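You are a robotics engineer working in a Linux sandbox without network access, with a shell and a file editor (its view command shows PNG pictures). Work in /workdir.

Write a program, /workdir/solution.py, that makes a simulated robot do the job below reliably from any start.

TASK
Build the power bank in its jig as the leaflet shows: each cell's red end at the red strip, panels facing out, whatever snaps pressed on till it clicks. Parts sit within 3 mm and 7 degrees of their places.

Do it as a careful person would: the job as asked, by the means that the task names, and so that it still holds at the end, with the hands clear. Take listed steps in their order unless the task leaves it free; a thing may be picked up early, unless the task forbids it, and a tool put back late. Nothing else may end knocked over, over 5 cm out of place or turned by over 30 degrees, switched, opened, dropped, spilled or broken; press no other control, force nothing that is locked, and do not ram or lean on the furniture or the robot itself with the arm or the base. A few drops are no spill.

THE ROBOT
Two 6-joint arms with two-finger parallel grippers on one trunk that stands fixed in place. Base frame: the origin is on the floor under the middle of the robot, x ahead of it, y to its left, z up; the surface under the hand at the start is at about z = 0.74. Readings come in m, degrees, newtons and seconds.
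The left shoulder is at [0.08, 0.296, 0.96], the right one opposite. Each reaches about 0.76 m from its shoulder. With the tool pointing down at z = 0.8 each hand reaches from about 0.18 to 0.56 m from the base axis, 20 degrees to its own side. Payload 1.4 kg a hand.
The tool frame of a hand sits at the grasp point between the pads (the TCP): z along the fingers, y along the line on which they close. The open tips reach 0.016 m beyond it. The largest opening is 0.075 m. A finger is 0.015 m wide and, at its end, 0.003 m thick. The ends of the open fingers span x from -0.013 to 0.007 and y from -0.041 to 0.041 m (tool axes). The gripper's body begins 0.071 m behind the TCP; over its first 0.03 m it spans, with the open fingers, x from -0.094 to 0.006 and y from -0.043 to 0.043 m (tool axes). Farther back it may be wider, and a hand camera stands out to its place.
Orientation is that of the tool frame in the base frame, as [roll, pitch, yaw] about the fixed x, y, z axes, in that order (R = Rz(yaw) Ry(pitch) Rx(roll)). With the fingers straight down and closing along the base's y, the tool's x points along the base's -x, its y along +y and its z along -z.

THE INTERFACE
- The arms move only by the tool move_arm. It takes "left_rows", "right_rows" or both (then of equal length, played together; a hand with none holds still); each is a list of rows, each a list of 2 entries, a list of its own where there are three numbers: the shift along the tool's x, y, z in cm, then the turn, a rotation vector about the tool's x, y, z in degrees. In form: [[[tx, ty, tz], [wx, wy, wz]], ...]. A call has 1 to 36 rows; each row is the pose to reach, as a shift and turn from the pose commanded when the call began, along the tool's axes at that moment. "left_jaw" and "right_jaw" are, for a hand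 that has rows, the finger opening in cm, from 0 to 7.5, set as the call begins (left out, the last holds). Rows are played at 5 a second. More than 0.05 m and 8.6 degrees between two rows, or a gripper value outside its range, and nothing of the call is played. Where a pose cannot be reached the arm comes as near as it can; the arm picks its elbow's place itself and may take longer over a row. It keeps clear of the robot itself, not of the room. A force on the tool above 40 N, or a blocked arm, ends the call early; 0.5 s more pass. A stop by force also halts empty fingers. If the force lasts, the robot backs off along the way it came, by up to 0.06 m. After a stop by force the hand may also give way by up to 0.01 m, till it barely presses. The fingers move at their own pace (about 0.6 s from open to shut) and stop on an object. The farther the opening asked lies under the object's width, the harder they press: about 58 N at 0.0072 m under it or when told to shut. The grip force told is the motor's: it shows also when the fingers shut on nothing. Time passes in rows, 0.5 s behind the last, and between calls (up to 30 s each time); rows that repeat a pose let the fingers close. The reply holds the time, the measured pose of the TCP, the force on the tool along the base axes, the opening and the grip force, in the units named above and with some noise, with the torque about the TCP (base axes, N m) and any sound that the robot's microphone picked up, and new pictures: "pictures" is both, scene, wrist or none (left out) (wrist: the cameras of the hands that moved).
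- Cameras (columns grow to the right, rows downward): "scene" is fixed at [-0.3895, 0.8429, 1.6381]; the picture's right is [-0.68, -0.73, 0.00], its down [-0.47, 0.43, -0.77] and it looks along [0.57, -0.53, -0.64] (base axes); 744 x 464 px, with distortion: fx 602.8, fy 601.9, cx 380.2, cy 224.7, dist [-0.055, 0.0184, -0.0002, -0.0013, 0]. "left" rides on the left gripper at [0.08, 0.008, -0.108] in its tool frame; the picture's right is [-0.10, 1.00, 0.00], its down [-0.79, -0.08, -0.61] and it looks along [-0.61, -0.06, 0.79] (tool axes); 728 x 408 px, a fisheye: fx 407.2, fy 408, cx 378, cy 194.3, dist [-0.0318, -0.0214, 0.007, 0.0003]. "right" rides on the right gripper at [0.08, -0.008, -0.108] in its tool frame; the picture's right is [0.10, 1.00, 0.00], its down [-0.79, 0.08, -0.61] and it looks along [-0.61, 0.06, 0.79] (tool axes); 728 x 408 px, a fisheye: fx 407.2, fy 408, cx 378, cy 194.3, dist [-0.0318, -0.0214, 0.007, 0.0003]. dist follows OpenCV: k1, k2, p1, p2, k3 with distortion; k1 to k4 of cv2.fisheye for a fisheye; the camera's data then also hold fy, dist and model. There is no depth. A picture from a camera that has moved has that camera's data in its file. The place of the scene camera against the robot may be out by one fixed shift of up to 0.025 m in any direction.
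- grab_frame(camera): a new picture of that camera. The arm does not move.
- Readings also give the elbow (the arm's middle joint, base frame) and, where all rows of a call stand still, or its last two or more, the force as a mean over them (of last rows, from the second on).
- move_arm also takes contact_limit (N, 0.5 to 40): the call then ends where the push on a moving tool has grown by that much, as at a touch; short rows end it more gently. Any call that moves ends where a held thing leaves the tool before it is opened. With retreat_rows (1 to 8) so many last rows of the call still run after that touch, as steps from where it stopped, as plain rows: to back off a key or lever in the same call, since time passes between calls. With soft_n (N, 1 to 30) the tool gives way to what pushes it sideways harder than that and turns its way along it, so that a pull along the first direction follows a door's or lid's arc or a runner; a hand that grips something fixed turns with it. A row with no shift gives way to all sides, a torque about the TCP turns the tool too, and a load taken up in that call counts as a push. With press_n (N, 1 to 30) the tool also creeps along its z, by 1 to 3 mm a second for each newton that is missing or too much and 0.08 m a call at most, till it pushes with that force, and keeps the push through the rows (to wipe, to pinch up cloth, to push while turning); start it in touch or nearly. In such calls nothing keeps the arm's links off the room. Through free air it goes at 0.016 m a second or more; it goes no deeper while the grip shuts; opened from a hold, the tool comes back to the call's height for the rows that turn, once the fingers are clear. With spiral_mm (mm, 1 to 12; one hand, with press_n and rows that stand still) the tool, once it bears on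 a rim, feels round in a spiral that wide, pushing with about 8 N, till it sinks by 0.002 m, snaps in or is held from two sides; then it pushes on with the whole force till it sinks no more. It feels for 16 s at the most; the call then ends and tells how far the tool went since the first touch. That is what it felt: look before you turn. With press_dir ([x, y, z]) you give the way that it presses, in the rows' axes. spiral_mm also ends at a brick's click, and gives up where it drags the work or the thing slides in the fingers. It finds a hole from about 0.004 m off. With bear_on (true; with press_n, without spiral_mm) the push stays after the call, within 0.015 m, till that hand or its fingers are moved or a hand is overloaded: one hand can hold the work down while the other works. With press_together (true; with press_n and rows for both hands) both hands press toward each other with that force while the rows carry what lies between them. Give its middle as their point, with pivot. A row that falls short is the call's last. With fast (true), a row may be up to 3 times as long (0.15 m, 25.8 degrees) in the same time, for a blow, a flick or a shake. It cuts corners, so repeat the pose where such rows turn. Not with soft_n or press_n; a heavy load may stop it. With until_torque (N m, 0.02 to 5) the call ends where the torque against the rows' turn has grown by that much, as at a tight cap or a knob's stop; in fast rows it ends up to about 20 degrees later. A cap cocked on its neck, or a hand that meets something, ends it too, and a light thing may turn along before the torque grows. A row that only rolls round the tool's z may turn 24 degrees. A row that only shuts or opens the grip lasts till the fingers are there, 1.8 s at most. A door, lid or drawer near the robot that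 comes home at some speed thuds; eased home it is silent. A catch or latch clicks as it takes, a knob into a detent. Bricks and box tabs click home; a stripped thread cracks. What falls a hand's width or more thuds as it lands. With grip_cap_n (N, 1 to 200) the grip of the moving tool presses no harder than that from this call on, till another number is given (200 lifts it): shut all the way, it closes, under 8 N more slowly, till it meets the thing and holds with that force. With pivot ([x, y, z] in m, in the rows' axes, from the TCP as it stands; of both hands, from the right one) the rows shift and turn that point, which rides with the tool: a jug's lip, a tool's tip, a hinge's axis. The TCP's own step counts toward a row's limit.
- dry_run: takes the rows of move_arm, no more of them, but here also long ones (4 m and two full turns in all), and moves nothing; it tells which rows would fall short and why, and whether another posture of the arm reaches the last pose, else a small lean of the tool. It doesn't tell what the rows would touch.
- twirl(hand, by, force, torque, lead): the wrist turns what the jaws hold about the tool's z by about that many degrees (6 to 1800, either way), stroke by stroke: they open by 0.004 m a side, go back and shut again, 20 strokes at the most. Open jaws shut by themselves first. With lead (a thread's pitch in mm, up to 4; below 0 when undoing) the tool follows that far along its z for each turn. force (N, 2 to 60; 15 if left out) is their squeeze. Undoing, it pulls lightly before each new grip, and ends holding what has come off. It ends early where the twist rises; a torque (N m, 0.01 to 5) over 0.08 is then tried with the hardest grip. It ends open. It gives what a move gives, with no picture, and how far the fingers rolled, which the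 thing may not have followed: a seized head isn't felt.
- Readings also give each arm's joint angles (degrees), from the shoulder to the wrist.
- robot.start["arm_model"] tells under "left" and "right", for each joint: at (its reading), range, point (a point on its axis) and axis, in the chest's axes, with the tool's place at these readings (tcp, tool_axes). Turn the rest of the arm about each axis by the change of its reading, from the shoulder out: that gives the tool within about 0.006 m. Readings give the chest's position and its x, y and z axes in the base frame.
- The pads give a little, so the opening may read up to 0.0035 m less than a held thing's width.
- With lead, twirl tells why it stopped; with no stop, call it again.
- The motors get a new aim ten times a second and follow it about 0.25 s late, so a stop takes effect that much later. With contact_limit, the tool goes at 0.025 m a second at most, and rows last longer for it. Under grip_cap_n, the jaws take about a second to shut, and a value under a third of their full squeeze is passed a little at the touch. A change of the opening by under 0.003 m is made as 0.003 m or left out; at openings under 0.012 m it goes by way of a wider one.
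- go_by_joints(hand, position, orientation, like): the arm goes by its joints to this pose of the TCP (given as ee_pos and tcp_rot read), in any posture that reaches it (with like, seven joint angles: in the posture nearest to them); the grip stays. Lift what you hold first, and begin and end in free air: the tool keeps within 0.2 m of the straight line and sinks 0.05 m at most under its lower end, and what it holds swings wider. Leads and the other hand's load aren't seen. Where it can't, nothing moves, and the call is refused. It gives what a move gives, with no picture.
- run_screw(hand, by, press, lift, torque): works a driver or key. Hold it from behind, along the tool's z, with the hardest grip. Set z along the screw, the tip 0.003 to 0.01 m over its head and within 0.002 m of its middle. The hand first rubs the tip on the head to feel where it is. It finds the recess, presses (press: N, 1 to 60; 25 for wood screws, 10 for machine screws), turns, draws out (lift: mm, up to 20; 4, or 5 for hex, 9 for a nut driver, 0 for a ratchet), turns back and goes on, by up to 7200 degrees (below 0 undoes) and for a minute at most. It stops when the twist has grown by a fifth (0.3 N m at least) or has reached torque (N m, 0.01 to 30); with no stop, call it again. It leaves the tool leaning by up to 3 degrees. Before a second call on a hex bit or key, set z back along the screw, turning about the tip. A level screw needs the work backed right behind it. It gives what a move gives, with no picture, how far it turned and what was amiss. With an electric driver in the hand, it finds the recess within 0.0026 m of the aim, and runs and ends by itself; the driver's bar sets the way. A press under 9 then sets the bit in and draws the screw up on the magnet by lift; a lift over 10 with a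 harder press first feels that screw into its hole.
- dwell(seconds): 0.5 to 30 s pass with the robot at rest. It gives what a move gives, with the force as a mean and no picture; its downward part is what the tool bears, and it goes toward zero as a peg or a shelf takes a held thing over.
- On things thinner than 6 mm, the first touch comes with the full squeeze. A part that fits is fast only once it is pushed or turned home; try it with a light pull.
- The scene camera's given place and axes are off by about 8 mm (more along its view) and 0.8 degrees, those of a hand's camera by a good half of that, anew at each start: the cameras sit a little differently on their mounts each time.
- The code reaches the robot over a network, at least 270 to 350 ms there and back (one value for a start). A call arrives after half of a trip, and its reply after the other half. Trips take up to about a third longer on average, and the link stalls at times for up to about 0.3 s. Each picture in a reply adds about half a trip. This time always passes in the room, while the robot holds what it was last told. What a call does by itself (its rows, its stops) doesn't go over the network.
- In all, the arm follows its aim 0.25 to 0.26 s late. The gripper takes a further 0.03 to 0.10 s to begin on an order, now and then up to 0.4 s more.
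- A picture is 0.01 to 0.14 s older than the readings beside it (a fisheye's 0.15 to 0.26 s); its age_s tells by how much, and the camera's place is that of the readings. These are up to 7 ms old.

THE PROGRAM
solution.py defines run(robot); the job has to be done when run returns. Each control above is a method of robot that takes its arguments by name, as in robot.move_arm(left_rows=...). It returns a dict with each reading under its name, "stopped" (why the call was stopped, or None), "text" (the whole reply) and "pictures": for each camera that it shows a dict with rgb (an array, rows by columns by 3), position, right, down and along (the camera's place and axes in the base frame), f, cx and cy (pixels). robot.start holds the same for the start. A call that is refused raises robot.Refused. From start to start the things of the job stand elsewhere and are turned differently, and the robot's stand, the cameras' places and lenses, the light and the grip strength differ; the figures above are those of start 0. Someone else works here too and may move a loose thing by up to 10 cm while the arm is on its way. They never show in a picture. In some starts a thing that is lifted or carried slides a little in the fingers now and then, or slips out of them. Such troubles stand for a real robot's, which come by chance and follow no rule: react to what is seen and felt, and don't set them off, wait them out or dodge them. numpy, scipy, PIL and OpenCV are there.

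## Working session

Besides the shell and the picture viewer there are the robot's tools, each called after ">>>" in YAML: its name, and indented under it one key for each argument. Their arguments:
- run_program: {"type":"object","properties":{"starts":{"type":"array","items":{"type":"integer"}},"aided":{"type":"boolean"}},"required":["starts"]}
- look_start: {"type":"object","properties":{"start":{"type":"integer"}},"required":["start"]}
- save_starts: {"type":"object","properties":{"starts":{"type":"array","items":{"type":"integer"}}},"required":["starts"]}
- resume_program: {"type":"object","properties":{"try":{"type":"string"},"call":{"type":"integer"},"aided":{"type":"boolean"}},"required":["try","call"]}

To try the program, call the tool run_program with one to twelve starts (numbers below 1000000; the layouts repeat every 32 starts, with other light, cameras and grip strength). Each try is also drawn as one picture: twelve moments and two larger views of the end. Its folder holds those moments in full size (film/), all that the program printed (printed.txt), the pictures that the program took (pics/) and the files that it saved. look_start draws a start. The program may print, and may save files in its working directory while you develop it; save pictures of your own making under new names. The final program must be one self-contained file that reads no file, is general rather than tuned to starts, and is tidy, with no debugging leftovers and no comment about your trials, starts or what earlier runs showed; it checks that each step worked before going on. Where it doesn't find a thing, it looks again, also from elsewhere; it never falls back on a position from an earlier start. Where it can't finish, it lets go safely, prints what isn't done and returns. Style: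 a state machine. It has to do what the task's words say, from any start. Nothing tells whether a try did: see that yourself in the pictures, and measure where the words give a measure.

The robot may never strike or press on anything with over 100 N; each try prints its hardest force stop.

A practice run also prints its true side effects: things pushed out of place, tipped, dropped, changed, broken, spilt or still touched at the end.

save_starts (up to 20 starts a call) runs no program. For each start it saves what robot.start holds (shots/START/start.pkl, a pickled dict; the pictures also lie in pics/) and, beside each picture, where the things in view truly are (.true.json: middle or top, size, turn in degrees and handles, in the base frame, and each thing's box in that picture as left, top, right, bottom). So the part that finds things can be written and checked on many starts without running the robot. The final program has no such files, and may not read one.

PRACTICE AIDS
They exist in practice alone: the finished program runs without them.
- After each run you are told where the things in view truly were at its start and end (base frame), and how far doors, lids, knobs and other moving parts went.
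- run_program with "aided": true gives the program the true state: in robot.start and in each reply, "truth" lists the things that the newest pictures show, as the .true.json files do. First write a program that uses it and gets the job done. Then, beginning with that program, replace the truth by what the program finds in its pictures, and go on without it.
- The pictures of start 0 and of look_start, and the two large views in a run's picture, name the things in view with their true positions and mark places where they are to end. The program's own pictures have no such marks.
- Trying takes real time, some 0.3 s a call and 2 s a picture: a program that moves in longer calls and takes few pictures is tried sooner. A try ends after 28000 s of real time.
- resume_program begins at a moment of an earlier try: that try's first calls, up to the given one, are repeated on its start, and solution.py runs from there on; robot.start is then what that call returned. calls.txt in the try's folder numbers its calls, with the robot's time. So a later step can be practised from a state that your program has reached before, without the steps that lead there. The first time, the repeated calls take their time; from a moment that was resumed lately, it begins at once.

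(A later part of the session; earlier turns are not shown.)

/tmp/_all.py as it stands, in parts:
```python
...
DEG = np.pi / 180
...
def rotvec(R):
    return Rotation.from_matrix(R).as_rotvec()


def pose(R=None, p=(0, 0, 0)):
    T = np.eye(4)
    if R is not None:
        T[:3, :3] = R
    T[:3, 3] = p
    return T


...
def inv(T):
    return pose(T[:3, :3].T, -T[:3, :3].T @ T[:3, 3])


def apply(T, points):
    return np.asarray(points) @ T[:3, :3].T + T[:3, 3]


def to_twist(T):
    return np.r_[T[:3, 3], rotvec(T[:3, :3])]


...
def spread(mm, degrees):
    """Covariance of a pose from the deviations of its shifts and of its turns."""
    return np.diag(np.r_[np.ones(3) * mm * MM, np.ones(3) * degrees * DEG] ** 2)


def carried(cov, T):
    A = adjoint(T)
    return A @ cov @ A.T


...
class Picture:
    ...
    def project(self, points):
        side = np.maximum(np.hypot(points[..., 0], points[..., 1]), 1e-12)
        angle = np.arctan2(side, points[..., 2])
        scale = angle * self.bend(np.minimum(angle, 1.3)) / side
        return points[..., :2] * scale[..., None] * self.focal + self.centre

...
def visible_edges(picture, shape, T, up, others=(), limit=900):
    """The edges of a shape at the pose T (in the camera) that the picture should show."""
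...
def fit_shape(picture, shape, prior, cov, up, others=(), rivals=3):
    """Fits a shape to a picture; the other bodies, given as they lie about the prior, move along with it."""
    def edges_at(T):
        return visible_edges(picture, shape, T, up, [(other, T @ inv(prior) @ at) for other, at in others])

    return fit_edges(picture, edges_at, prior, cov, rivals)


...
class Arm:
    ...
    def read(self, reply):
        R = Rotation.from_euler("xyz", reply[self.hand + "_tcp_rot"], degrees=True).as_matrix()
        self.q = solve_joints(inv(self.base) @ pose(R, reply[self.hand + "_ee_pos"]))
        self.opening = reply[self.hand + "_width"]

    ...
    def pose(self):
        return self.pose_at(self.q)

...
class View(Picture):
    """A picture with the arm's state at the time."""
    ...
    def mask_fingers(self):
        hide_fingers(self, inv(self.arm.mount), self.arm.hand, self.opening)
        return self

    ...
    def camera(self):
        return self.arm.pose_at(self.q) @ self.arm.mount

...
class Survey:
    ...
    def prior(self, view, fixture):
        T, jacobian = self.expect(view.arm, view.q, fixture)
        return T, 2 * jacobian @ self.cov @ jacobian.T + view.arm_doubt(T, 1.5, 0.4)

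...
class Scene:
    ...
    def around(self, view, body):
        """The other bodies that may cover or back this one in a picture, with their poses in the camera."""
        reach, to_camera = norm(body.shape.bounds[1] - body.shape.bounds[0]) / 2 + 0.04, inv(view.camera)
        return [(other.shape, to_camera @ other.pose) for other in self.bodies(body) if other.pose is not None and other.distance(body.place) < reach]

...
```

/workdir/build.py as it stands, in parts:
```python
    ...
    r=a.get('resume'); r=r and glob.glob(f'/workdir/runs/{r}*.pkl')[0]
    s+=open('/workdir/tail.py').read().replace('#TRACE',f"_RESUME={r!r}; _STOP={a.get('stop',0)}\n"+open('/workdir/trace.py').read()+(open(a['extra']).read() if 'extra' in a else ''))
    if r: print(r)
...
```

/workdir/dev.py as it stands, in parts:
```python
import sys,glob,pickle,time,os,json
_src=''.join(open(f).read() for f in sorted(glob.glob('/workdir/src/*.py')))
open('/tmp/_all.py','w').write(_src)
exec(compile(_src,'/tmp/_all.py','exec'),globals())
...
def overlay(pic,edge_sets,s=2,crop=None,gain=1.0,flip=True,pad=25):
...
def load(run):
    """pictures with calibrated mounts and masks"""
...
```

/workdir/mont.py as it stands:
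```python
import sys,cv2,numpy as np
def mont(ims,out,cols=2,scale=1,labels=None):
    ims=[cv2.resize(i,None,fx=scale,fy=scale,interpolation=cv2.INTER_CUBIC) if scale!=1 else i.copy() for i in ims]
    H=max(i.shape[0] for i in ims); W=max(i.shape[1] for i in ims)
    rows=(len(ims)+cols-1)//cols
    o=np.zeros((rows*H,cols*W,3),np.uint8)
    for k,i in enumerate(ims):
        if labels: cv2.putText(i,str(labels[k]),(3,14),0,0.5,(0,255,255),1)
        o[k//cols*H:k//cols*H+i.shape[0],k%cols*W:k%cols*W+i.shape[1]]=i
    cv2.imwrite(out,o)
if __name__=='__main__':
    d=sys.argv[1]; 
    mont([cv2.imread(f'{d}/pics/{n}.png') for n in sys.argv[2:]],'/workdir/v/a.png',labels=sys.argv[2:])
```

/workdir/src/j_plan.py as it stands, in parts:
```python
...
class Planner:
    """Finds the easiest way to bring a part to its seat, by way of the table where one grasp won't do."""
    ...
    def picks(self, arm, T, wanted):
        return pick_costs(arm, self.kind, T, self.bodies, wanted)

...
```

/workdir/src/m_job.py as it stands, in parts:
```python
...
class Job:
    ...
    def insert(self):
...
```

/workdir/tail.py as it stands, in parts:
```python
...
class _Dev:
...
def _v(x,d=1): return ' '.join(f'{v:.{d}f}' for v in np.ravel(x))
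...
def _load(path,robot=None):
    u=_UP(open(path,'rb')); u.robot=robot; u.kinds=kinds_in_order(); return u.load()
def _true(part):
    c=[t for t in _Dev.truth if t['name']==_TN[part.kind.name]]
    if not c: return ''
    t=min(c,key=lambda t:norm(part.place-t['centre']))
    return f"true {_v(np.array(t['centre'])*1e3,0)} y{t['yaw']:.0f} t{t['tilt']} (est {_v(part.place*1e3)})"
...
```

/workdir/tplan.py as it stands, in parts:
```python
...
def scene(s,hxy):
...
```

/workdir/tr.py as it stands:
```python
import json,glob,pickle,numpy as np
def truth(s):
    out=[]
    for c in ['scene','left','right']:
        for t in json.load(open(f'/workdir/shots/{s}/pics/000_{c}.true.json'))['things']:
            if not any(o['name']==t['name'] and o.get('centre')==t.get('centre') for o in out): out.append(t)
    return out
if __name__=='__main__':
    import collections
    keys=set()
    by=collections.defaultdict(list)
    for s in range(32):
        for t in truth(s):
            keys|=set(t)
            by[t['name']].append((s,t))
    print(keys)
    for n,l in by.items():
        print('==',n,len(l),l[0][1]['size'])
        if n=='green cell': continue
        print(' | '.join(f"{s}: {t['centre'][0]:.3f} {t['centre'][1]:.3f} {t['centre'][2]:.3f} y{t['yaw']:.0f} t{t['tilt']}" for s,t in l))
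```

```bash
cd /workdir; tail -5 runs/016_start18/printed.txt | cut -c1-300; grep -v "fit \|examine\|settle" runs/016_start18/trace.txt | cut -c1-170
```

```text
no way to take circuit board
no way to take lamp panel
stopped: a pose is out of reach
[14] overview 419.0 -10.2 740.0 trays 2 missing [] 39s
[14] CHOOSE circuit board left cost inf final roll 0 pitch -35 at 0 0 8 open 48.0  3s
[14] CHOOSE display right cost 1.7 final roll 0 pitch 36 at 8 -0 13 open 41.0  0s
[15] inspect display right cost 1.7 final roll 0 pitch 39 at 8 -0 13 open 41.0 true 593 -309 747 y149 t0 (est 589.7 -308.1 747.6) 0s
[24]   grip 0.0 -> 25.8 F 52.6
[26]   measure err 3.4 2.1 18.6 -0.1 -0.1 -0.5 true 423 -83 783 y-91 t1 (est 420.7 -82.8 783.4)
[29]   measure err -0.3 -0.1 11.0 0.2 -0.7 0.1 true 421 -80 775 y-90 t1 (est 418.4 -79.6 774.9)
[31]   measure err -1.3 -0.1 7.6 0.6 -0.9 0.1 true 421 -79 771 y-90 t1 (est 419.0 -79.5 772.2)
[46]   sink z 9.0 7.5 6.2 3.6 1.5 0.6 0.7 0.5 0.4 | x 0.7 0.0 1.1 | y -0.6 1.2 0.7
[47]   measure err -3.9 0.6 -1.4 0.1 0.3 -0.0 true 422 -78 758 y-90 t0 (est 420.7 -79.5 759.1)
[48]   push -0.0 -0.0 -6.0 moved -0.6 -0.5 -1.1 F [0.9, 0.0, 8.4]
[49]   push -0.0 -0.0 -12.0 moved -0.6 -1.4 -2.2 F [0.2, -0.6, 12.2]
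[50]   push -0.0 -0.0 -18.0 moved -2.4 -2.2 -3.7 F [-0.2, -0.9, 18.0]
[51]   push -0.0 -0.0 -24.0 moved -4.2 -3.6 -5.8 F [-1.3, -0.4, 22.4]
[52]   push -0.0 -0.0 -30.0 moved -6.8 -4.3 -10.1 F [1.5, -0.2, 26.3]
[55]   measure err -7.1 1.0 3.4 0.0 -2.3 -0.2 true 423 -78 759 y-90 t1 (est 420.5 -76.3 763.7)
[56]   grip 30.5 -> 29.3 F 0.0
[58] check true 436 -79 761 y-85 t7 (est 419.8 -80.1 764.5)
[58] CHOOSE lamp panel left cost inf final roll 0 pitch -35 at 0 -20 17 open 3.6  0s
[58] CHOOSE port panel right cost 0.0 final roll 0 pitch 0 at 0 0 18 open 17.6  0s
[59] inspect port panel right cost 0.0 final roll -2 pitch 0 at 0 0 18 open 17.6 true 406 -251 760 y-93 t0 (est 404.4 -252.4 760.3) 1s
[64]   grip 0.0 -> 2.9 F 52.6
[66]   measure err 2.0 1.3 28.2 0.9 -0.8 0.2 true 423 -115 791 y-90 t0 (est 420.3 -114.6 789.1)
[70]   measure err 0.4 -0.1 17.4 -0.3 -0.5 0.1 true 422 -113 780 y-90 t0 (est 420.0 -112.8 778.4)
[74]   measure err 0.0 -0.2 12.8 -0.0 -0.3 0.1 true 422 -113 775 y-90 t0 (est 419.6 -112.5 773.9)
[86]   sink z 17.1 16.9 16.5 16.5 16.2 16.2 16.3 16.0 16.1 16.2 16.6 | x -0.1 -0.2 0.3 | y 0.9 1.0 -0.2
[87]   measure err -0.8 -0.5 10.2 0.5 0.2 -0.1 true 421 -112 773 y-90 t1 (est 419.3 -111.7 771.3)
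[88]   push -0.0 -0.0 -6.0 moved 0.2 -0.9 -0.5 F [1.8, 1.2, 6.0]
[89]   push -0.0 -0.0 -12.0 moved -0.2 -1.0 -1.5 F [2.0, 0.5, 12.1]
[90]   push -0.0 -0.0 -18.0 moved -0.5 -1.7 -2.5 F [-1.2, -1.5, 17.0]
[91]   push -0.0 -0.0 -24.0 moved -0.9 -2.1 -3.5 F [1.6, 0.9, 23.4]
[92]   push -0.0 -0.0 -30.0 moved -3.1 -2.7 -5.3 F [1.1, 0.2, 27.4]
[95]   measure err 0.2 -2.2 10.6 -0.1 0.4 -0.3 true 420 -113 773 y-90 t1 (est 417.7 -112.7 771.7)
[96]   grip 7.1 -> 7.8 F 0.1
[98] check true 422 -112 771 y-90 t8 (est 419.8 -112.5 761.1)
[98] CHOOSE bar right cost 1.1 final roll 1 pitch 6 at 11 0 15 open 26.0  4s
[99] inspect bar right cost 0.0 final roll 6 pitch 0 at 0 0 13 open 26.0 true 477 -326 758 y-93 t0 (est 476.2 -326.3 757.7) 1s
[107]   grip 0.0 -> 11.1 F 53.0
[110]   measure err 1.1 1.2 20.1 -0.1 -0.5 -0.4 true 408 6 794 y89 t4 (est 405.4 8.0 790.2)
[113]   measure err 0.0 0.3 10.2 0.2 -0.3 -0.3 true 407 7 784 y90 t4 (est 404.2 8.8 780.4)
[117]   measure err -0.2 -0.2 5.9 0.0 -0.2 -0.2 true 406 7 780 y90 t4 (est 403.7 9.0 776.1)
[132]   sink z 11.1 9.3 8.7 6.0 5.2 4.7 4.6 4.6 4.3 4.3 4.6 4.7 4.6 | x 1.3 1.2 1.8 | y 1.3 1.0 0.8
[133]   measure err -1.1 1.6 -1.5 1.0 0.4 -0.3 true 407 9 773 y90 t2 (est 405.4 9.9 768.7)
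[134]   push -0.0 -0.0 -6.0 moved -1.3 0.6 -0.9 F [-1.8, -2.1, 6.8]
[135]   push -0.0 -0.0 -12.0 moved -1.4 0.3 -1.8 F [-2.4, -1.6, 10.9]
[136]   push -0.0 -0.0 -18.0 moved -1.5 0.1 -2.9 F [0.4, 0.5, 17.7]
[137]   push -0.0 -0.0 -24.0 moved -2.1 0.4 -4.3 F [-0.1, 1.2, 23.0]
[138]   push -0.0 -0.0 -30.0 moved -3.3 -1.0 -7.0 F [0.5, 1.3, 28.2]
[141]   measure err -0.7 1.2 -1.3 0.9 0.4 -0.2 true 407 9 773 y90 t4 (est 405.2 9.7 768.8)
[142]   grip 15.5 -> 16.0 F 0.1
[144] check true 406 9 768 y89 t8 (est 403.9 8.9 770.2)
[144] CHOOSE bar right cost 0.0 final roll 5 pitch 0 at 0 0 13 open 26.0  1s
[148] inspect bar right cost 0.0 final roll 3 pitch 0 at 0 0 13 open 26.0 true 525 -328 758 y-93 t0 (est 523.8 -328.0 758.2) 4s
[154]   grip 0.0 -> 11.1 F 52.8
[157]   measure err 1.5 -0.8 16.9 -0.1 0.4 -0.5 true 437 7 790 y90 t2 (est 435.3 6.7 786.7)
[160]   measure err -0.3 -0.2 11.8 -0.0 0.3 -0.2 true 438 9 785 y90 t2 (est 435.7 9.2 782.0)
[162]   measure err 0.6 -0.4 7.7 -0.1 0.1 -0.2 true 437 8 781 y90 t2 (est 435.5 8.3 777.9)
[179]   sink z 12.6 11.0 10.7 9.5 9.6 8.9 8.5 8.6 8.7 8.8 | x 0.8 0.8 4.8 | y -0.5 -1.1 -0.7
[180]   measure err -2.0 4.2 3.8 0.9 2.3 0.5 true 442 9 777 y91 t4 (est 440.0 8.8 773.2)
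[181]   push -0.0 -0.0 -6.0 moved -0.5 0.0 -1.1 F [-0.3, -0.3, 6.4]
[182]   push -0.0 -0.0 -12.0 moved -0.7 -0.3 -2.5 F [-2.1, -1.5, 11.9]
[183]   push -0.0 -0.0 -18.0 moved -1.4 0.6 -3.7 F [0.6, 0.7, 16.8]
[184]   push -0.0 -0.0 -24.0 moved -1.6 0.2 -5.3 F [-0.7, 0.0, 23.1]
[185]   push -0.0 -0.0 -30.0 moved -3.3 -0.5 -7.7 F [-0.6, 0.1, 28.1]
[188]   measure err -0.9 4.2 4.5 0.8 2.1 0.3 true 441 9 777 y90 t4 (est 440.1 9.8 774.7)
[189]   grip 15.5 -> 16.0 F 0.0
[191] check true 440 9 771 y94 t9 (est 435.9 8.9 770.2)
[191] CHOOSE lid right cost 0.6 final roll -10 pitch 14 at 3 0 21 open 27.4  0s
[192] inspect lid right cost 0.7 final roll -9 pitch 13 at 3 0 21 open 27.4 true 538 10 762 y-90 t0 (est 536.5 7.9 761.5) 1s
[197]   grip 0.0 -> 13.9 F 53.3
[199]   measure err 4.1 -0.1 21.1 -0.4 -1.0 0.1 true 422 -14 801 y-90 t2 (est 419.8 -13.2 803.1)
[203]   measure err -0.5 0.3 20.1 -1.3 -0.5 0.4 true 423 -10 802 y-90 t2 (est 420.4 -8.3 803.1)
[207]   measure err -1.2 -0.3 16.3 -0.4 0.1 -0.2 true 422 -8 798 y-90 t0 (est 419.7 -8.2 798.8)
[221]   sink z 21.1 21.0 21.0 20.4 20.3 19.9 19.7 19.4 18.9 18.7 18.3 | x 2.8 3.2 3.4 | y 0.5 -0.3 -0.5
[222]   measure err 0.5 2.6 12.4 2.8 -0.3 -0.0 true 424 -9 795 y-90 t3 (est 422.3 -9.5 794.4)
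[223]   push -0.0 -0.0 -6.0 moved -0.8 -0.3 -1.6 F [0.8, 1.0, 6.0]
[224]   push -0.0 -0.0 -12.0 moved -1.5 -0.7 -3.4 F [0.2, 2.9, 11.6]
[225]   push -0.0 -0.0 -18.0 moved -4.5 -0.5 -6.4 F [-1.8, 1.2, 17.4]
[226]   push -0.0 -0.0 -24.0 moved -5.9 -1.1 -8.0 F [-3.7, -0.9, 21.4]
[227]   push -0.0 -0.0 -30.0 moved -8.8 -3.3 -12.0 F [-2.7, 1.9, 26.7]
[230]   measure err -0.3 -2.5 9.0 3.2 -1.3 0.5 true 421 -9 791 y-89 t7 (est 417.4 -8.7 791.0)
[231]   grip 16.9 -> 16.5 F 0.5
[233] check true 422 -10 784 y-88 t9 (est 419.9 -9.1 782.0)
[233] CHOOSE button right cost 3.1 final roll 4 pitch 42 at 13 0 9 open 29.0  0s
[234]    !! right hand out of reach, approached as far as the arm can: row 15 (row 15: the arm would meet the robot's body; short by 0.008 m and 2.0 degrees)
```

```bash
cd /workdir && grep -v "fit \|examine\|settle\|push.*-\(6\|12\|18\|24\).0 moved" runs/016_start1/trace.txt | cut -c1-170 | awk '/measure/{m=$0;next} {if(m)print m; m=""; print}'
```

```text
[14] overview 469.4 89.9 740.0 trays 2 missing [] 40s
[14] CHOOSE circuit board left cost inf final roll 0 pitch -35 at 0 0 8 open 48.0  2s
[14] CHOOSE display right cost 0.5 final roll 1 pitch 11 at -2 0 12 open 41.0  0s
[17] inspect display right cost 0.6 final roll -1 pitch 13 at 3 -0 15 open 41.0 true 344 -237 755 y-66 t0 (est 344.8 -235.7 755.6) 1s
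[23]   grip 0.0 -> 25.9 F 58.6
[32]   measure err -2.2 0.6 7.6 0.1 0.3 0.1 true 472 21 774 y-90 t2 (est 469.9 21.5 772.2)
[45]   sink z 10.0 5.3 4.2 3.4 1.4 1.7 1.3 1.2 -3.2 | x 0.8 0.8 0.7 | y 0.6 0.8 -1.8
[46]   measure err -0.9 -0.6 -7.5 -0.1 2.5 -0.0 true 471 19 758 y-90 t2 (est 469.3 19.4 755.8)
[51]   push -0.0 -0.0 -30.0 moved -4.2 -2.8 -8.9 F [2.3, 1.0, 27.7]
[54]   measure err -0.6 -0.5 -7.4 -0.2 3.2 -0.5 true 471 19 758 y-90 t2 (est 469.5 19.8 757.0)
[55]   grip 30.5 -> 29.0 F 0.0
[57] check true 469 17 808 y-90 t5 (est 469.9 19.8 764.5)
[57] CHOOSE lamp panel left cost 0.2 final roll -5 pitch 7 at 0 -1 18 open 17.6  0s
[59] inspect lamp panel left cost 0.1 final roll -8 pitch 0 at 0 0 18 open 17.6 true 326 -162 760 y-68 t0 (est 323.2 -162.7 760.4) 0s
[66]   grip 0.0 -> 2.8 F 58.1
[73]   measure err 0.6 -0.4 16.2 0.2 -0.3 0.0 true 470 193 776 y-90 t0 (est 468.9 193.7 776.9)
[95]   sink z 17.7 15.8 14.0 12.7 10.2 7.1 5.2 4.7 4.5 4.4 4.3 4.2 4.4 4.4 4.4 4.6 | x 0.9 1.0 2.3 | y 0.2 0.3 0.3
[96]   measure err -0.5 1.7 -0.9 0.7 -0.6 -0.4 true 473 194 759 y-91 t1 (est 471.3 194.7 759.7)
[101]   push -0.0 -0.0 -30.0 moved -2.3 0.7 -4.3 F [-1.1, 0.2, 28.1]
[104]   measure err -0.5 0.1 0.1 0.2 -0.9 -0.3 true 471 194 759 y-90 t1 (est 469.8 194.8 760.7)
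[105]   grip 7.1 -> 7.7 F 0.1
[107] check true 471 194 758 y-90 t0 (est 469.3 194.3 761.1)
[107] CHOOSE port panel right cost 0.1 final roll 0 pitch 7 at 0 -1 18 open 17.6  0s
[109] inspect port panel right cost 0.1 final roll 0 pitch 7 at 0 -1 18 open 17.6 true 344 -209 760 y-68 t0 (est 341.5 -208.6 760.3) 0s
[119]   grip 0.0 -> 25.5 F 57.3
[128]   measure err -0.5 0.1 15.9 0.1 0.4 0.2 true 347 -206 761 y-68 t12 (est 470.0 -12.0 777.0)
[148]   sink z 16.2 22.8 16.6 16.8 15.7 15.4 14.7 10.7 9.9 6.0 4.8 1.9 -0.3 | x -0.7 -0.9 -1.3 | y 0.3 -0.6 0.3
[149]   measure err 0.2 -0.7 -6.2 0.0 0.3 0.2 true 347 -206 761 y-68 t12 (est 469.2 -12.7 754.9)
[154]   push -0.0 -0.0 -30.0 moved -9.0 -7.4 -26.4 F [-0.8, -0.3, 22.2]
[157]   measure err 8.0 -8.3 -24.7 -2.1 -1.4 0.1 true 347 -206 761 y-68 t12 (est 461.7 -20.5 736.4)
[158]   grip 7.1 -> 25.5 F 57.3
[160] check true 347 -206 761 y-68 t12 (est 469.9 -12.5 761.1)
[160] CHOOSE bar right cost 1.4 final roll -1 pitch 18 at -24 0 15 open 26.0  2s
[165] inspect bar right cost 1.1 final roll 0 pitch 19 at -24 0 15 open 26.0 true 440 -246 758 y-68 t0 (est 438.8 -245.2 754.2) 3s
[172]   grip 0.0 -> 10.9 F 57.9
[182]   measure err 1.3 -1.8 3.7 -0.6 -0.1 -0.0 true 455 105 777 y-90 t1 (est 451.5 108.2 773.1)
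[202]   sink z 12.1 23.5 13.2 14.8 14.7 12.6 11.0 6.6 6.5 4.6 1.7 1.8 -4.3 | x 0.0 0.7 -1.1 | y 0.1 0.3 -1.3
```

```bash
cd /workdir && grep -v "fit \|examine\|settle\|push.*-\(6\|12\|18\|24\).0 moved" runs/016_start3/trace.txt | cut -c1-170 | awk '/measure/{m=$0;next} {if(m)print m; m=""; print}' | awk '/CHOOSE bar/{p=1} p'; ls runs/016_start18/pics | head -60 | tr '\n' ' '; python3 -c "
import pickle,numpy as np
L=pickle.load(open('runs/016_start18/log.pkl','rb')); w=np.array([r['wall'] for _,_,r in L]); t=np.array([r['t'] for _,_,r in L]); p=np.array([len(r['pictures']) for _,_,r in L])
A=np.c_[np.diff(t),p[1:],np.ones(len(t)-1)]; print(np.linalg.lstsq(A,np.diff(w),rcond=None)[0], w[-1]-w[0])"
```

```text
[50] CHOOSE bar right cost 1.4 final roll 2 pitch 6 at 11 0 15 open 26.0  6s
[51] inspect bar right cost 0.0 final roll 6 pitch 0 at 0 0 13 open 26.0 true 510 -357 758 y-96 t0 (est 509.2 -357.4 759.1) 1s
[57]   grip 0.0 -> 11.1 F 52.7
[68]   measure err -1.6 0.9 8.8 0.1 0.4 -0.0 true 407 9 780 y90 t2 (est 405.7 9.4 778.5)
[87]   sink z 9.9 8.4 7.6 7.0 6.8 6.2 6.0 6.0 5.9 5.6 5.5 5.6 | x 1.2 1.3 1.4 | y 1.6 1.1 1.5
[88]   measure err -1.9 -0.3 -0.1 -0.1 0.2 -0.3 true 407 9 772 y90 t0 (est 405.5 9.6 769.4)
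[91]    !! heard: snap
[94]   measure err -1.6 -0.3 -1.3 0.0 0.1 -0.2 true 407 9 770 y90 t0 (est 405.5 9.5 768.7)
[95]   grip 15.5 -> 16.0 F 0.1
[97] check true 407 9 770 y90 t0 (est 404.6 8.2 770.2)
[97] CHOOSE bar right cost 0.1 final roll -6 pitch -1 at 0 0 13 open 26.0  1s
[100] inspect bar right cost 0.0 final roll -1 pitch 0 at 0 0 13 open 26.0 true 558 -362 758 y-96 t0 (est 556.5 -362.5 758.4) 4s
[107]   grip 0.0 -> 10.9 F 53.0
[117]   measure err 0.0 -0.1 8.8 0.1 0.3 0.1 true 439 9 779 y-90 t0 (est 437.0 8.5 778.5)
[135]   sink z 9.8 7.1 7.3 7.1 6.6 6.6 6.8 6.9 6.8 6.9 7.0 | x 0.8 1.6 1.0 | y 0.2 -0.7 0.1
[136]   measure err -0.7 0.0 1.0 0.3 0.1 -0.3 true 439 9 772 y-90 t0 (est 437.6 8.7 770.5)
[139]    !! heard: snap
[142]   measure err 0.9 0.2 -0.4 0.2 -0.2 -0.4 true 439 9 770 y-90 t0 (est 436.9 7.6 769.8)
[143]   grip 15.5 -> 16.0 F 0.1
[145] check true 439 9 770 y-90 t0 (est 436.6 8.5 770.2)
[145] CHOOSE lid left cost 1.5 final roll 15 pitch 20 at -4 0 21 open 27.4  0s
[147] inspect lid left cost 1.5 final roll 15 pitch 20 at -4 0 21 open 27.4 true 591 -5 762 y-90 t0 (est 591.0 -3.7 762.2) 0s
[157]   grip 0.0 -> 13.4 F 52.9
[166]   measure err -0.1 0.3 17.8 -0.2 0.2 -0.1 true 423 -9 798 y-90 t0 (est 420.8 -9.9 799.7)
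[183]   sink z 18.9 16.7 14.7 12.5 10.6 8.8 8.5 8.5 8.3 7.9 7.8 8.1 8.3 8.5 8.5 | x -0.0 -0.1 -0.0 | y -0.8 -1.2 -1.7
[184]   measure err 1.5 0.2 2.9 0.5 -0.5 0.1 true 423 -11 784 y-90 t1 (est 420.7 -10.9 784.7)
[188]    !! heard: snap
[191]   measure err 1.6 -0.9 1.8 0.2 -0.2 0.3 true 422 -10 782 y-90 t0 (est 419.6 -11.0 783.8)
[192]   grip 16.9 -> 16.4 F 0.1
[194] check true 422 -10 782 y-90 t0 (est 420.5 -9.5 782.0)
[194] CHOOSE button right cost 0.1 final roll 0 pitch 1 at 1 0 14 open 29.0  2s
[197] inspect button right cost 0.4 final roll 0 pitch 1 at 1 0 16 open 29.0 true 530 -159 745 y-11 t0 (est 529.0 -160.4 744.7) 4s
[204]   grip 0.0 -> 13.6 F 52.6
[215]   measure err -0.6 -0.2 9.5 0.1 0.1 -0.3 true 423 69 794 y-175 t0 (est 420.4 69.3 791.5)
[236]   sink z 16.3 12.6 13.6 13.6 8.9 9.3 8.7 8.6 8.3 7.9 8.6 8.8 8.5 8.7 | x 2.7 3.9 4.6 | y 3.0 3.8 3.4
[237]   measure err -3.5 4.5 2.7 1.0 0.7 -0.3 true 427 73 788 y-175 t1 (est 425.1 72.1 784.7)
[242]   push -0.0 -0.0 -30.0 moved -5.4 -4.9 -13.2 F [-4.7, -3.4, 26.8]
[245]   measure err -1.0 4.7 4.0 1.2 -0.5 0.0 true 426 71 789 y-175 t1 (est 425.3 69.6 786.0)
[246]   grip 18.5 -> 18.8 F 0.0
[248] check true 428 72 786 y-178 t26 (est 420.6 68.7 782.0)
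000_left.json 000_left.png 000_right.json 000_right.png 000_scene.json 000_scene.png 003_left.json 003_left.png 005_left.json 005_left.png 006_left.json 006_left.png 007_left.json 007_left.png 009_left.json 009_left.png 012_right.json 012_right.png 013_right.json 013_right.png 014_right.json 014_right.png 016_right.json 016_right.png 017_right.json 017_right.png 020_right.json 020_right.png 034_right.json 034_right.png 038_right.json 038_right.png 041_right.json 041_right.png 059_right.json 059_right.png 070_right.json 070_right.png 073_right.json 073_right.png 074_right.json 074_right.png 083_right.json 083_right.png 088_right.json 088_right.png 092_right.json 092_right.png 108_right.json 108_right.png 117_right.json 117_right.png 121_right.json 121_right.png 122_right.json 122_right.png 135_right.json 135_right.png 138_right.json 138_right.png [ 1.92426403  0.28600067 -1.3226727 ] 678.4775013923645
```

```bash
cd /workdir && cat > show.py <<'E'
import sys,cv2,numpy as np,glob,pickle,os
from mont import mont
def picfiles(run):
    """call number -> file"""
    L=pickle.load(open(f'/workdir/runs/{run}/log.pkl','rb')); F=sorted(f for f in glob.glob(f'/workdir/runs/{run}/pics/*.png') if not os.path.basename(f).startswith('000'))
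    off=0
    try: off=int(open(f'/workdir/runs/{run}/off.txt').read())
    except Exception: pass
    C=[n+1+off for n,(_,_,r) in enumerate(L) for c in r['pictures']]
    return dict(zip(C,F[-len(C):])),len(C),len(F)
if __name__=='__main__':
    ims=[]; crop=(100,660,40,408); s=1.0; cols=3
    for a in sys.argv[1:]:
        if a.startswith('crop='): crop=eval(a[5:]); continue
        if a.startswith('s='): s=float(a[2:]); continue
        if a.startswith('cols='): cols=int(a[5:]); continue
        run,calls=a.split(':'); P,n,m=picfiles(run)
        if n!=m: print('mismatch',n,m)
        for c in calls.split(','):
            k=min(P,key=lambda k:abs(k-int(c))); im=cv2.imread(P[k])[::-1,::-1][crop[2]:crop[3],crop[0]:crop[1]]
            im=cv2.resize(im,None,fx=s,fy=s,interpolation=cv2.INTER_CUBIC); cv2.putText(im,f'{run[4:]}:{k}',(4,14),0,.5,(255,255,255),1); ims.append(im)
    while len(ims)%cols and len(ims)>cols: ims.append(ims[0]*0)
    cv2.imwrite('/workdir/v/a.png',np.vstack([np.hstack(ims[i:i+cols]) for i in range(0,len(ims),cols)]))
E
python3 show.py crop=130,600,90,408 016_start1:32,46,54,57,109,128; ls runs/016_start1/pics | wc -l
```

```text
84
```

View /workdir/v/a.png

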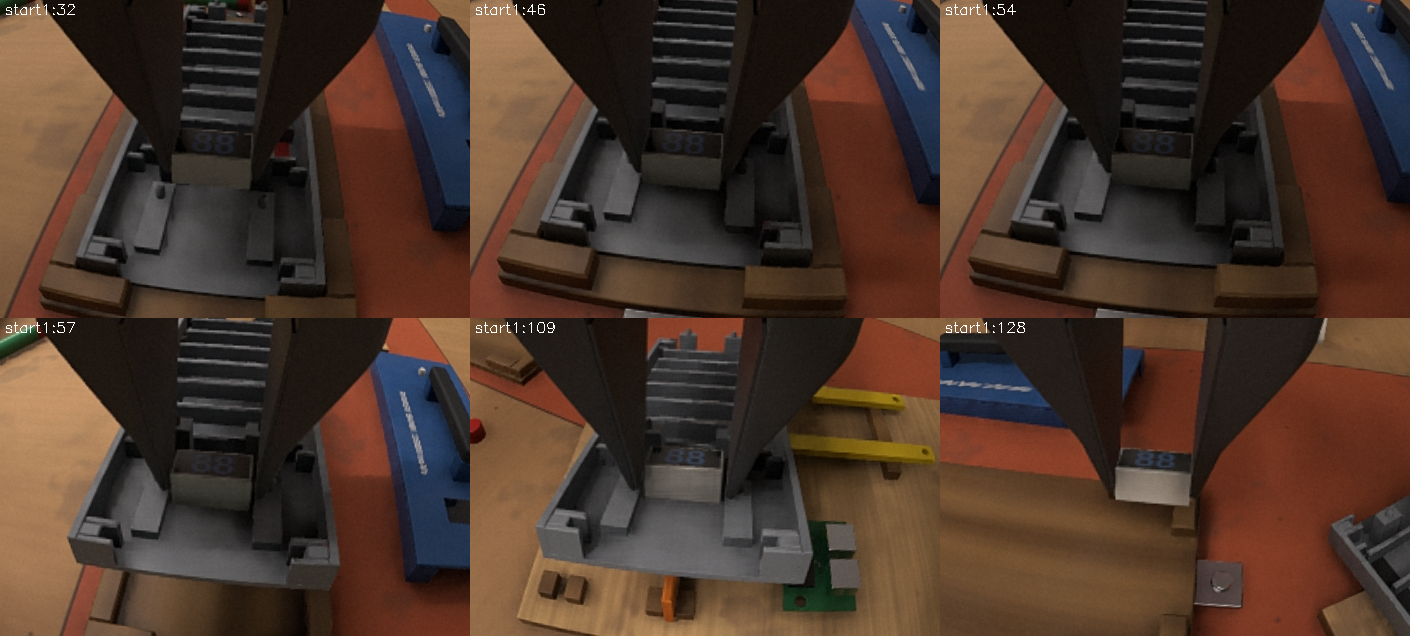

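```bash
cd /workdir && python3 show.py crop=130,600,90,408 016_start18:74,87,117,133 016_start3:215,237
```

```text
(no output)
```

View /workdir/v/a.png

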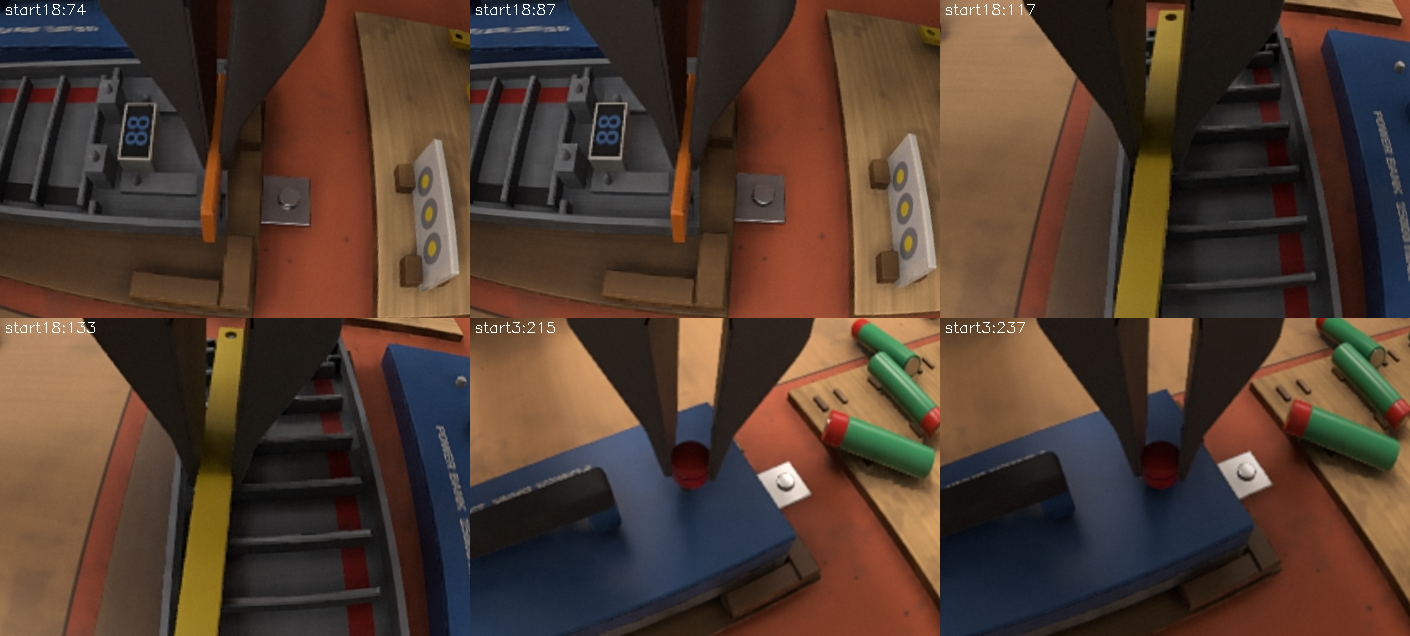

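```bash
cd /workdir && cat > off.py <<'E'
# offline access to a run's states and pictures
import sys,glob,pickle,json,os,time
from show import picfiles
_src=''.join(open(f).read() for f in sorted(glob.glob('/workdir/src/*.py')))
open('/tmp/_all.py','w').write(_src); exec(compile(_src,'/tmp/_all.py','exec'),globals())
_t=open('/workdir/tail.py').read(); exec(_t[:_t.index('#TRACE')],globals())
from dev import overlay
from functools import lru_cache
@lru_cache(8)
def log(run): 
    L=pickle.load(open(f'/workdir/runs/{run}/log.pkl','rb'))
    try: off=int(open(f'/workdir/runs/{run}/off.txt').read())
    except Exception: off=0
    return {n+1+off:l for n,l in enumerate(L)},picfiles(run)[0]
def state(run,call,name=''):
    F=[f for f in sorted(glob.glob(f'/workdir/runs/{run}/st/*{name}.pkl'),key=lambda f:(os.path.basename(f)[:4],os.path.getmtime(f))) if int(os.path.basename(f)[:4])<=call]
    return _load(F[-1])
def view_of(job,run,call):
    L,P=log(run); r=L[call][2]; (h,p),=r['pictures'].items()
    for a in job.rig.arms: a.read(r)
    arm=[a for a in job.rig.arms if a.hand==h][0]
    _Dev.truth=r.get('truth') or []
    return View(arm,{**p,'rgb':cv2.imread(P[call])[...,::-1]}).mask_fingers()
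def draw(view,items,s=3,crop=True,gain=1.3,pad=25):
    return overlay(view,[visible_edges(view,sh,T,view.up,ot).pixels for sh,T,ot in items],s,crop,gain,pad=pad)
def save(ims,path='/workdir/v/a.png',cols=3):
    H=max(i.shape[0] for i in ims); rows=[np.hstack([np.pad(i,((0,H-i.shape[0]),(0,4),(0,0))) for i in ims[k:k+cols]]) for k in range(0,len(ims),cols)]
    W=max(r.shape[1] for r in rows); cv2.imwrite(path,np.vstack([np.pad(r,((0,4),(0,W-r.shape[1]),(0,0))) for r in rows]))
E
cat > t.py <<'E'
from off import *
ims=[]
for run,c in ('016_start18',117),('016_start3',117),('016_start18',74),('016_start3',215):
    job=state(run,c,'insert') if 0 else state(run,c,'bring'); v=view_of(job,run,c); arm=v.arm; part=job.part
    part.pose=arm.pose@inv(arm.grasp); pr=inv(arm.grasp@arm.mount)
    for cov in arm.grasp_cov,carried(spread([4,1,4],[4,4,1]),arm.grasp):
        f=fit_shape(v,part.shape,pr,cov,v.up,job.scene.around(v,part))
        print(run,part.kind.name,f'{f.score:.2f} n{f.count}',_v(to_twist(inv(pr)@f.T)*_U),'sd',_v(np.sqrt(np.diag(f.cov))*_U,2),'est',_v((v.camera@f.T)[:3,3]*1e3),_true(part)[:30])
    ims.append(draw(v,[(part.shape,f.T,())],s=2.5 if part.kind.name=='bar' else 4))
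save(ims,cols=4)
E
python3 t.py; grep -A3 "^\[\(107\|110\|113\)\]" runs/016_start18/trace.txt | cut -c1-150 | head -20
```

```text
[107]   grip 0.0 -> 11.1 F 53.0
[110]     fit housing 0.11 n701 d -1.3 2.5 3.8 1.4 1.2 1.3
[110]     fit part 0.56 n56 d 0.2 -0.3 0.1 -0.1 -0.3 0.1
[110]   measure err 1.1 1.2 20.1 -0.1 -0.5 -0.4 true 408 6 794 y89 t4 (est 405.4 8.0 790.2)
[112]   settle -0.3 -0.2 0.4 bias -1.0 -0.1 -2.4
[113]     fit housing 0.08 n698 d -1.6 2.6 2.2 0.5 0.3 1.2
[113]     fit part 0.58 n56 d -0.1 0.0 0.0 0.0 -0.0 -0.0
[113]   measure err 0.0 0.3 10.2 0.2 -0.3 -0.3 true 407 7 784 y90 t4 (est 404.2 8.8 780.4)
[116]   settle -0.9 0.3 1.2 bias -1.7 1.6 -0.7
[117]     fit housing 0.09 n683 d -1.2 2.6 2.8 0.7 0.3 1.5
[117]     fit part 0.57 n56 d -0.1 -0.0 0.0 0.0 -0.1 0.0Traceback (most recent call last):
  File "/workdir/t.py", line 8, in <module>
    print(run,part.kind.name,f'{f.score:.2f} n{f.count}',_v(to_twist(inv(pr)@f.T)*_U),'sd',_v(np.sqrt(np.diag(f.cov))*_U,2),'est',_v((v.camera@f.T)[:3,3]*1e3),_true(part)[:30])
                                                         ^^
NameError: name '_v' is not defined. Did you mean: 'v'?
```

View /workdir/v/a.png

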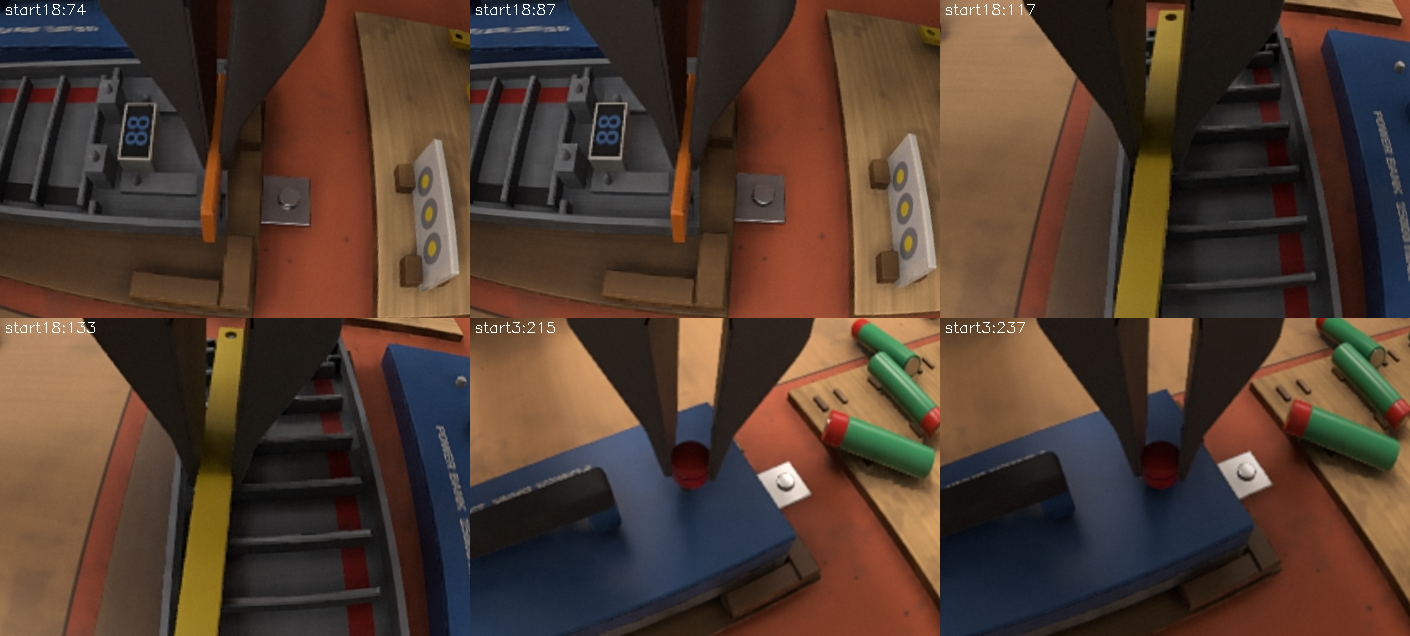

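```bash
cd /workdir && echo "V=_v; U=_U; true=_true; Dev=_Dev" >> off.py && sed -i 's/_v(/V(/g; s/\*_U/*U/g; s/_true(/true(/' t.py && cat >> t.py <<'E'
job=state('016_start18',117,'bring'); v=view_of(job,'016_start18',117); sc=job.scene; job.part.pose=v.arm.pose@inv(v.arm.grasp)
pr,cov=sc.survey.prior(v,sc.housing); ot=sc.around(v,sc.housing); print(V(np.sqrt(np.diag(cov))*U))
for k in 1,4,16:
    f=fit_shape(v,sc.housing.shape,pr,cov*k,v.up,ot); print(f.score,f.count,V(to_twist(inv(pr)@f.T)*U))
ims.append(draw(v,[(sc.housing.shape,pr,ot)],s=2,gain=1.8))
save(ims,cols=5)
E
python3 t.py; grep "fit housing" runs/016_start18/trace.txt | cut -c1-90 | tr -s ' ' | awk '{printf "%s %s; ",$1,$4}'; echo; grep "fit housing" runs/016_start3/trace.txt | tr -s ' ' | awk '{printf "%s %s; ",$1,$4}'
```

```text
016_start18 bar 0.58 n56 0.2 -0.3 0.1 -0.1 -0.3 0.1 sd 1.53 0.16 1.04 0.68 0.94 0.15 est 403.7 8.9 776.1 true 406 7 780 y90 t4 (est 403
016_start18 bar 0.58 n56 -0.0 -0.2 0.2 -0.1 -0.5 0.1 sd 3.21 0.43 3.00 3.18 2.06 0.28 est 403.7 9.2 776.2 true 406 7 780 y90 t4 (est 403
016_start3 bar 0.59 n60 0.3 -0.1 -0.0 -0.1 -0.0 0.1 sd 1.52 0.15 1.06 0.67 0.95 0.14 est 437.3 8.6 778.3 true 439 9 779 y-90 t0 (est 43
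016_start3 bar 0.45 n114 1.5 0.1 1.7 -1.1 -0.6 0.1 sd 2.81 0.10 1.03 1.26 1.14 0.12 est 437.5 7.4 780.0 true 439 9 779 y-90 t0 (est 43
016_start18 port panel 0.32 n51 -0.1 1.1 0.2 0.6 -0.5 0.1 sd 0.23 0.54 1.11 0.90 0.37 0.49 est 420.0 -112.3 773.8 true 422 -113 775 y-90 t0 (est
016_start18 port panel 0.33 n50 -0.2 1.5 -0.5 1.1 -0.9 0.2 sd 0.35 1.11 2.94 1.18 0.47 0.64 est 420.5 -112.3 773.1 true 422 -113 775 y-90 t0 (est
016_start3 button 0.19 n39 1.1 0.1 -0.1 0.1 -0.4 -0.0 sd 0.61 0.23 0.92 0.66 1.43 0.70 est 419.4 69.7 791.4 true 423 69 794 y-175 t0 (est 
016_start3 button 0.28 n39 -0.3 0.0 1.6 0.6 -9.4 -0.0 sd 0.74 0.23 1.65 1.83 1.20 1.00 est 420.6 69.1 793.0 true 423 69 794 y-175 t0 (est 
1.8 1.9 2.0 0.5 0.4 0.4
0.0866349781503344 687 -1.1 2.8 3.3 0.9 0.4 1.3
0.45902964254734197 715 -0.9 10.9 3.6 6.9 0.3 3.9
0.46905172723452176 716 -0.9 11.0 3.5 7.4 0.4 3.9
[26] 0.61; [29] 0.59; [31] 0.55; [47] 0.55; [55] 0.52; [66] 0.10; [70] 0.11; [74] 0.08; [87] 0.12; [95] 0.10; [110] 0.11; [113] 0.08; [117] 0.09; [133] 0.09; [141] 0.08; [157] 0.08; [160] 0.08; [162] 0.08; [180] 0.08; [188] 0.10; [192] 0.07; [199] 0.00; [203] 0.00; [207] 0.00; [222] 0.00; [230] 0.00; 
[22] 0.67; [26] 0.67; [30] 0.66; [39] 0.66; [47] 0.66; [60] 0.56; [64] 0.53; [68] 0.51; [88] 0.51; [94] 0.51; [109] 0.46; [113] 0.52; [117] 0.52; [136] 0.50; [142] 0.47; [147] 0.44; [159] 0.00; [162] 0.00; [166] 0.00; [184] 0.00; [191] 0.00; [196] 0.00; [197] 0.00; [207] 0.16; [211] 0.12; [215] 0.15; [237] 0.14; [245] 0.16; 
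```

```bash
cd /workdir && cat > t.py <<'E'
from off import *
from tr import truth
for run,s in ('016_start18',18),('016_start1',1),('016_start3',3):
    job=state(run,14,'choose'); sc=job.scene
    for part in sc.parts:
        if part.kind.name in('circuit board','lamp panel','port panel'):
            pl=Planner(sc,part,part.kind.seats[0]); n=len(part.kind.grasps.costs)
            print(s,part.kind.name,V(part.place*1e3),V(rotvec(part.pose[:3,:3])/DEG),[(a.hand,int(np.isfinite(pl.seating[a]).any(0).sum()),int(np.isfinite(pl.picks(a,part.pose,np.ones(n,bool))[0]).sum())) for a in job.rig.arms],'in tray',V((inv(sc.trays[1].pose)@part.pose)[:3,3]*1e3))
E
python3 t.py
```

```text
18 port panel 403.4 -251.0 760.2 -0.5 -0.2 -92.7 [('left', 12, 34), ('right', 41, 48)] in tray -65.3 0.8 20.2
18 circuit board 400.8 -318.0 753.8 0.8 -1.1 -92.8 [('left', 19, 0), ('right', 69, 0)] in tray 1.8 2.0 13.8
18 lamp panel 404.3 -200.7 760.7 -0.7 -0.7 87.0 [('left', 38, 33), ('right', 19, 49)] in tray -115.6 -1.0 20.7
1 port panel 342.2 -208.6 760.3 -0.2 -0.8 -68.4 [('left', 21, 110), ('right', 26, 54)] in tray -64.9 0.1 20.3
1 circuit board 369.7 -269.0 753.7 1.2 -1.8 -68.4 [('left', 52, 0), ('right', 27, 0)] in tray 1.4 3.4 13.7
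1 lamp panel 322.0 -162.4 760.4 0.4 0.1 -68.6 [('left', 36, 109), ('right', 0, 54)] in tray -115.2 -1.7 20.4
3 port panel 438.7 -279.3 760.5 0.5 -1.6 84.0 [('left', 16, 25), ('right', 40, 43)] in tray -65.9 -0.7 20.5
3 circuit board 435.4 -341.7 753.7 1.1 -0.2 -96.5 [('left', 22, 0), ('right', 75, 0)] in tray -3.5 3.0 13.7
3 lamp panel 444.2 -229.8 760.3 0.6 -1.2 83.8 [('left', 41, 28), ('right', 18, 43)] in tray -115.7 -0.8 20.3
```

```bash
cd /workdir && sed -n 60,80p dev.py; cat > t.py <<'E'
from off import *
run='016_start3'; ims=[]
job=state(run,197,'take'); 
for c in 197,215,248:
    v=view_of(job,run,c); b=job.part
    P=b.place if c==197 else np.array([.423,.069,.790])
    u=v.project(apply(inv(v.camera),P)); ims.append(overlay(v,[np.zeros((0,2))],5,(u[0]-45,u[0]+45,u[1]-45,u[1]+45),1.6))
save(ims,cols=3)
E
python3 t.py; python3 - <<'E'
import sys; sys.path.insert(0,'/workdir')
from tr import truth
import json,glob
f=glob.glob('/workdir/shots/3/pics/*true.json')[0]
for t in json.load(open(f)):
    if any(w in t['name'] for w in('lid','button','display','panel','circuit','shell','bar')): print({k:v for k,v in t.items() if k!='box'})
E
```

```text
            eye=inv(T)[:3,3]; A=S.edges(eye)[0]; idx=cKDTree(A).query(e.points)[1]
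            Jp=np.zeros((len(idx),n))
            for k,s in enumerate(Sd):
                B=s.edges(eye)[0]
                if len(B)==len(A): Jp[:,k]=((B-A)[idx]*e.jacobian[:,:3]).sum(1)/1e-4
            wd=max(0.8,wd0*0.7**it); o,m=e.search(pic,int(3*wd+2))
            lk=m*np.exp(-.5*(o/wd)**2); sh=lk/(lk.sum(1,keepdims=True)+.08)
            J=np.hstack([Jp,e.jacobian]); ix=np.r_[np.arange(n),np.arange(sl.start,sl.stop)]
            H[np.ix_(ix,ix)]+=(J.T*sh.sum(1))@J; b[ix]+=J.T@(sh*o).sum(1); sc.append((m*np.exp(-.5*(o/.9)**2)).max(1).mean())
        for k,f in enumerate(free): H[k,k]+=1/sig**2; b[k]+=(p0[f]-par[f])/sig**2
        x=np.linalg.solve(H,b)
        for k,f in enumerate(free): par[f]+=x[k]
        for i,v in enumerate(views): v[1]=v[1]@from_twist(x[n+6*i:n+6*i+6])
    sd=np.sqrt(np.diag(np.linalg.inv(H)))
    print('score',round(np.mean(sc),3),round(np.min(sc),3),' '.join(f'{f}={par[f]:.2f}'+(f'(±{sd[k]:.1f})' if sd[k]>0.15 else '') for k,f in enumerate(free)))
    return par
def ovviews(run):
    """arms with calibrated mounts, and the overview views of a data run"""
    L=pickle.load(open(f'/workdir/runs/{run}/log.pkl','rb')); arms={h:Arm(h,L[0]) for h in SIDE}; views=[]; tr=[]
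    for r in L:
        if 'left_ee_pos' in r:Traceback (most recent call last):
  File "<stdin>", line 6, in <module>
  File "<stdin>", line 6, in <genexpr>
TypeError: string indices must be integers, not 'str'
```

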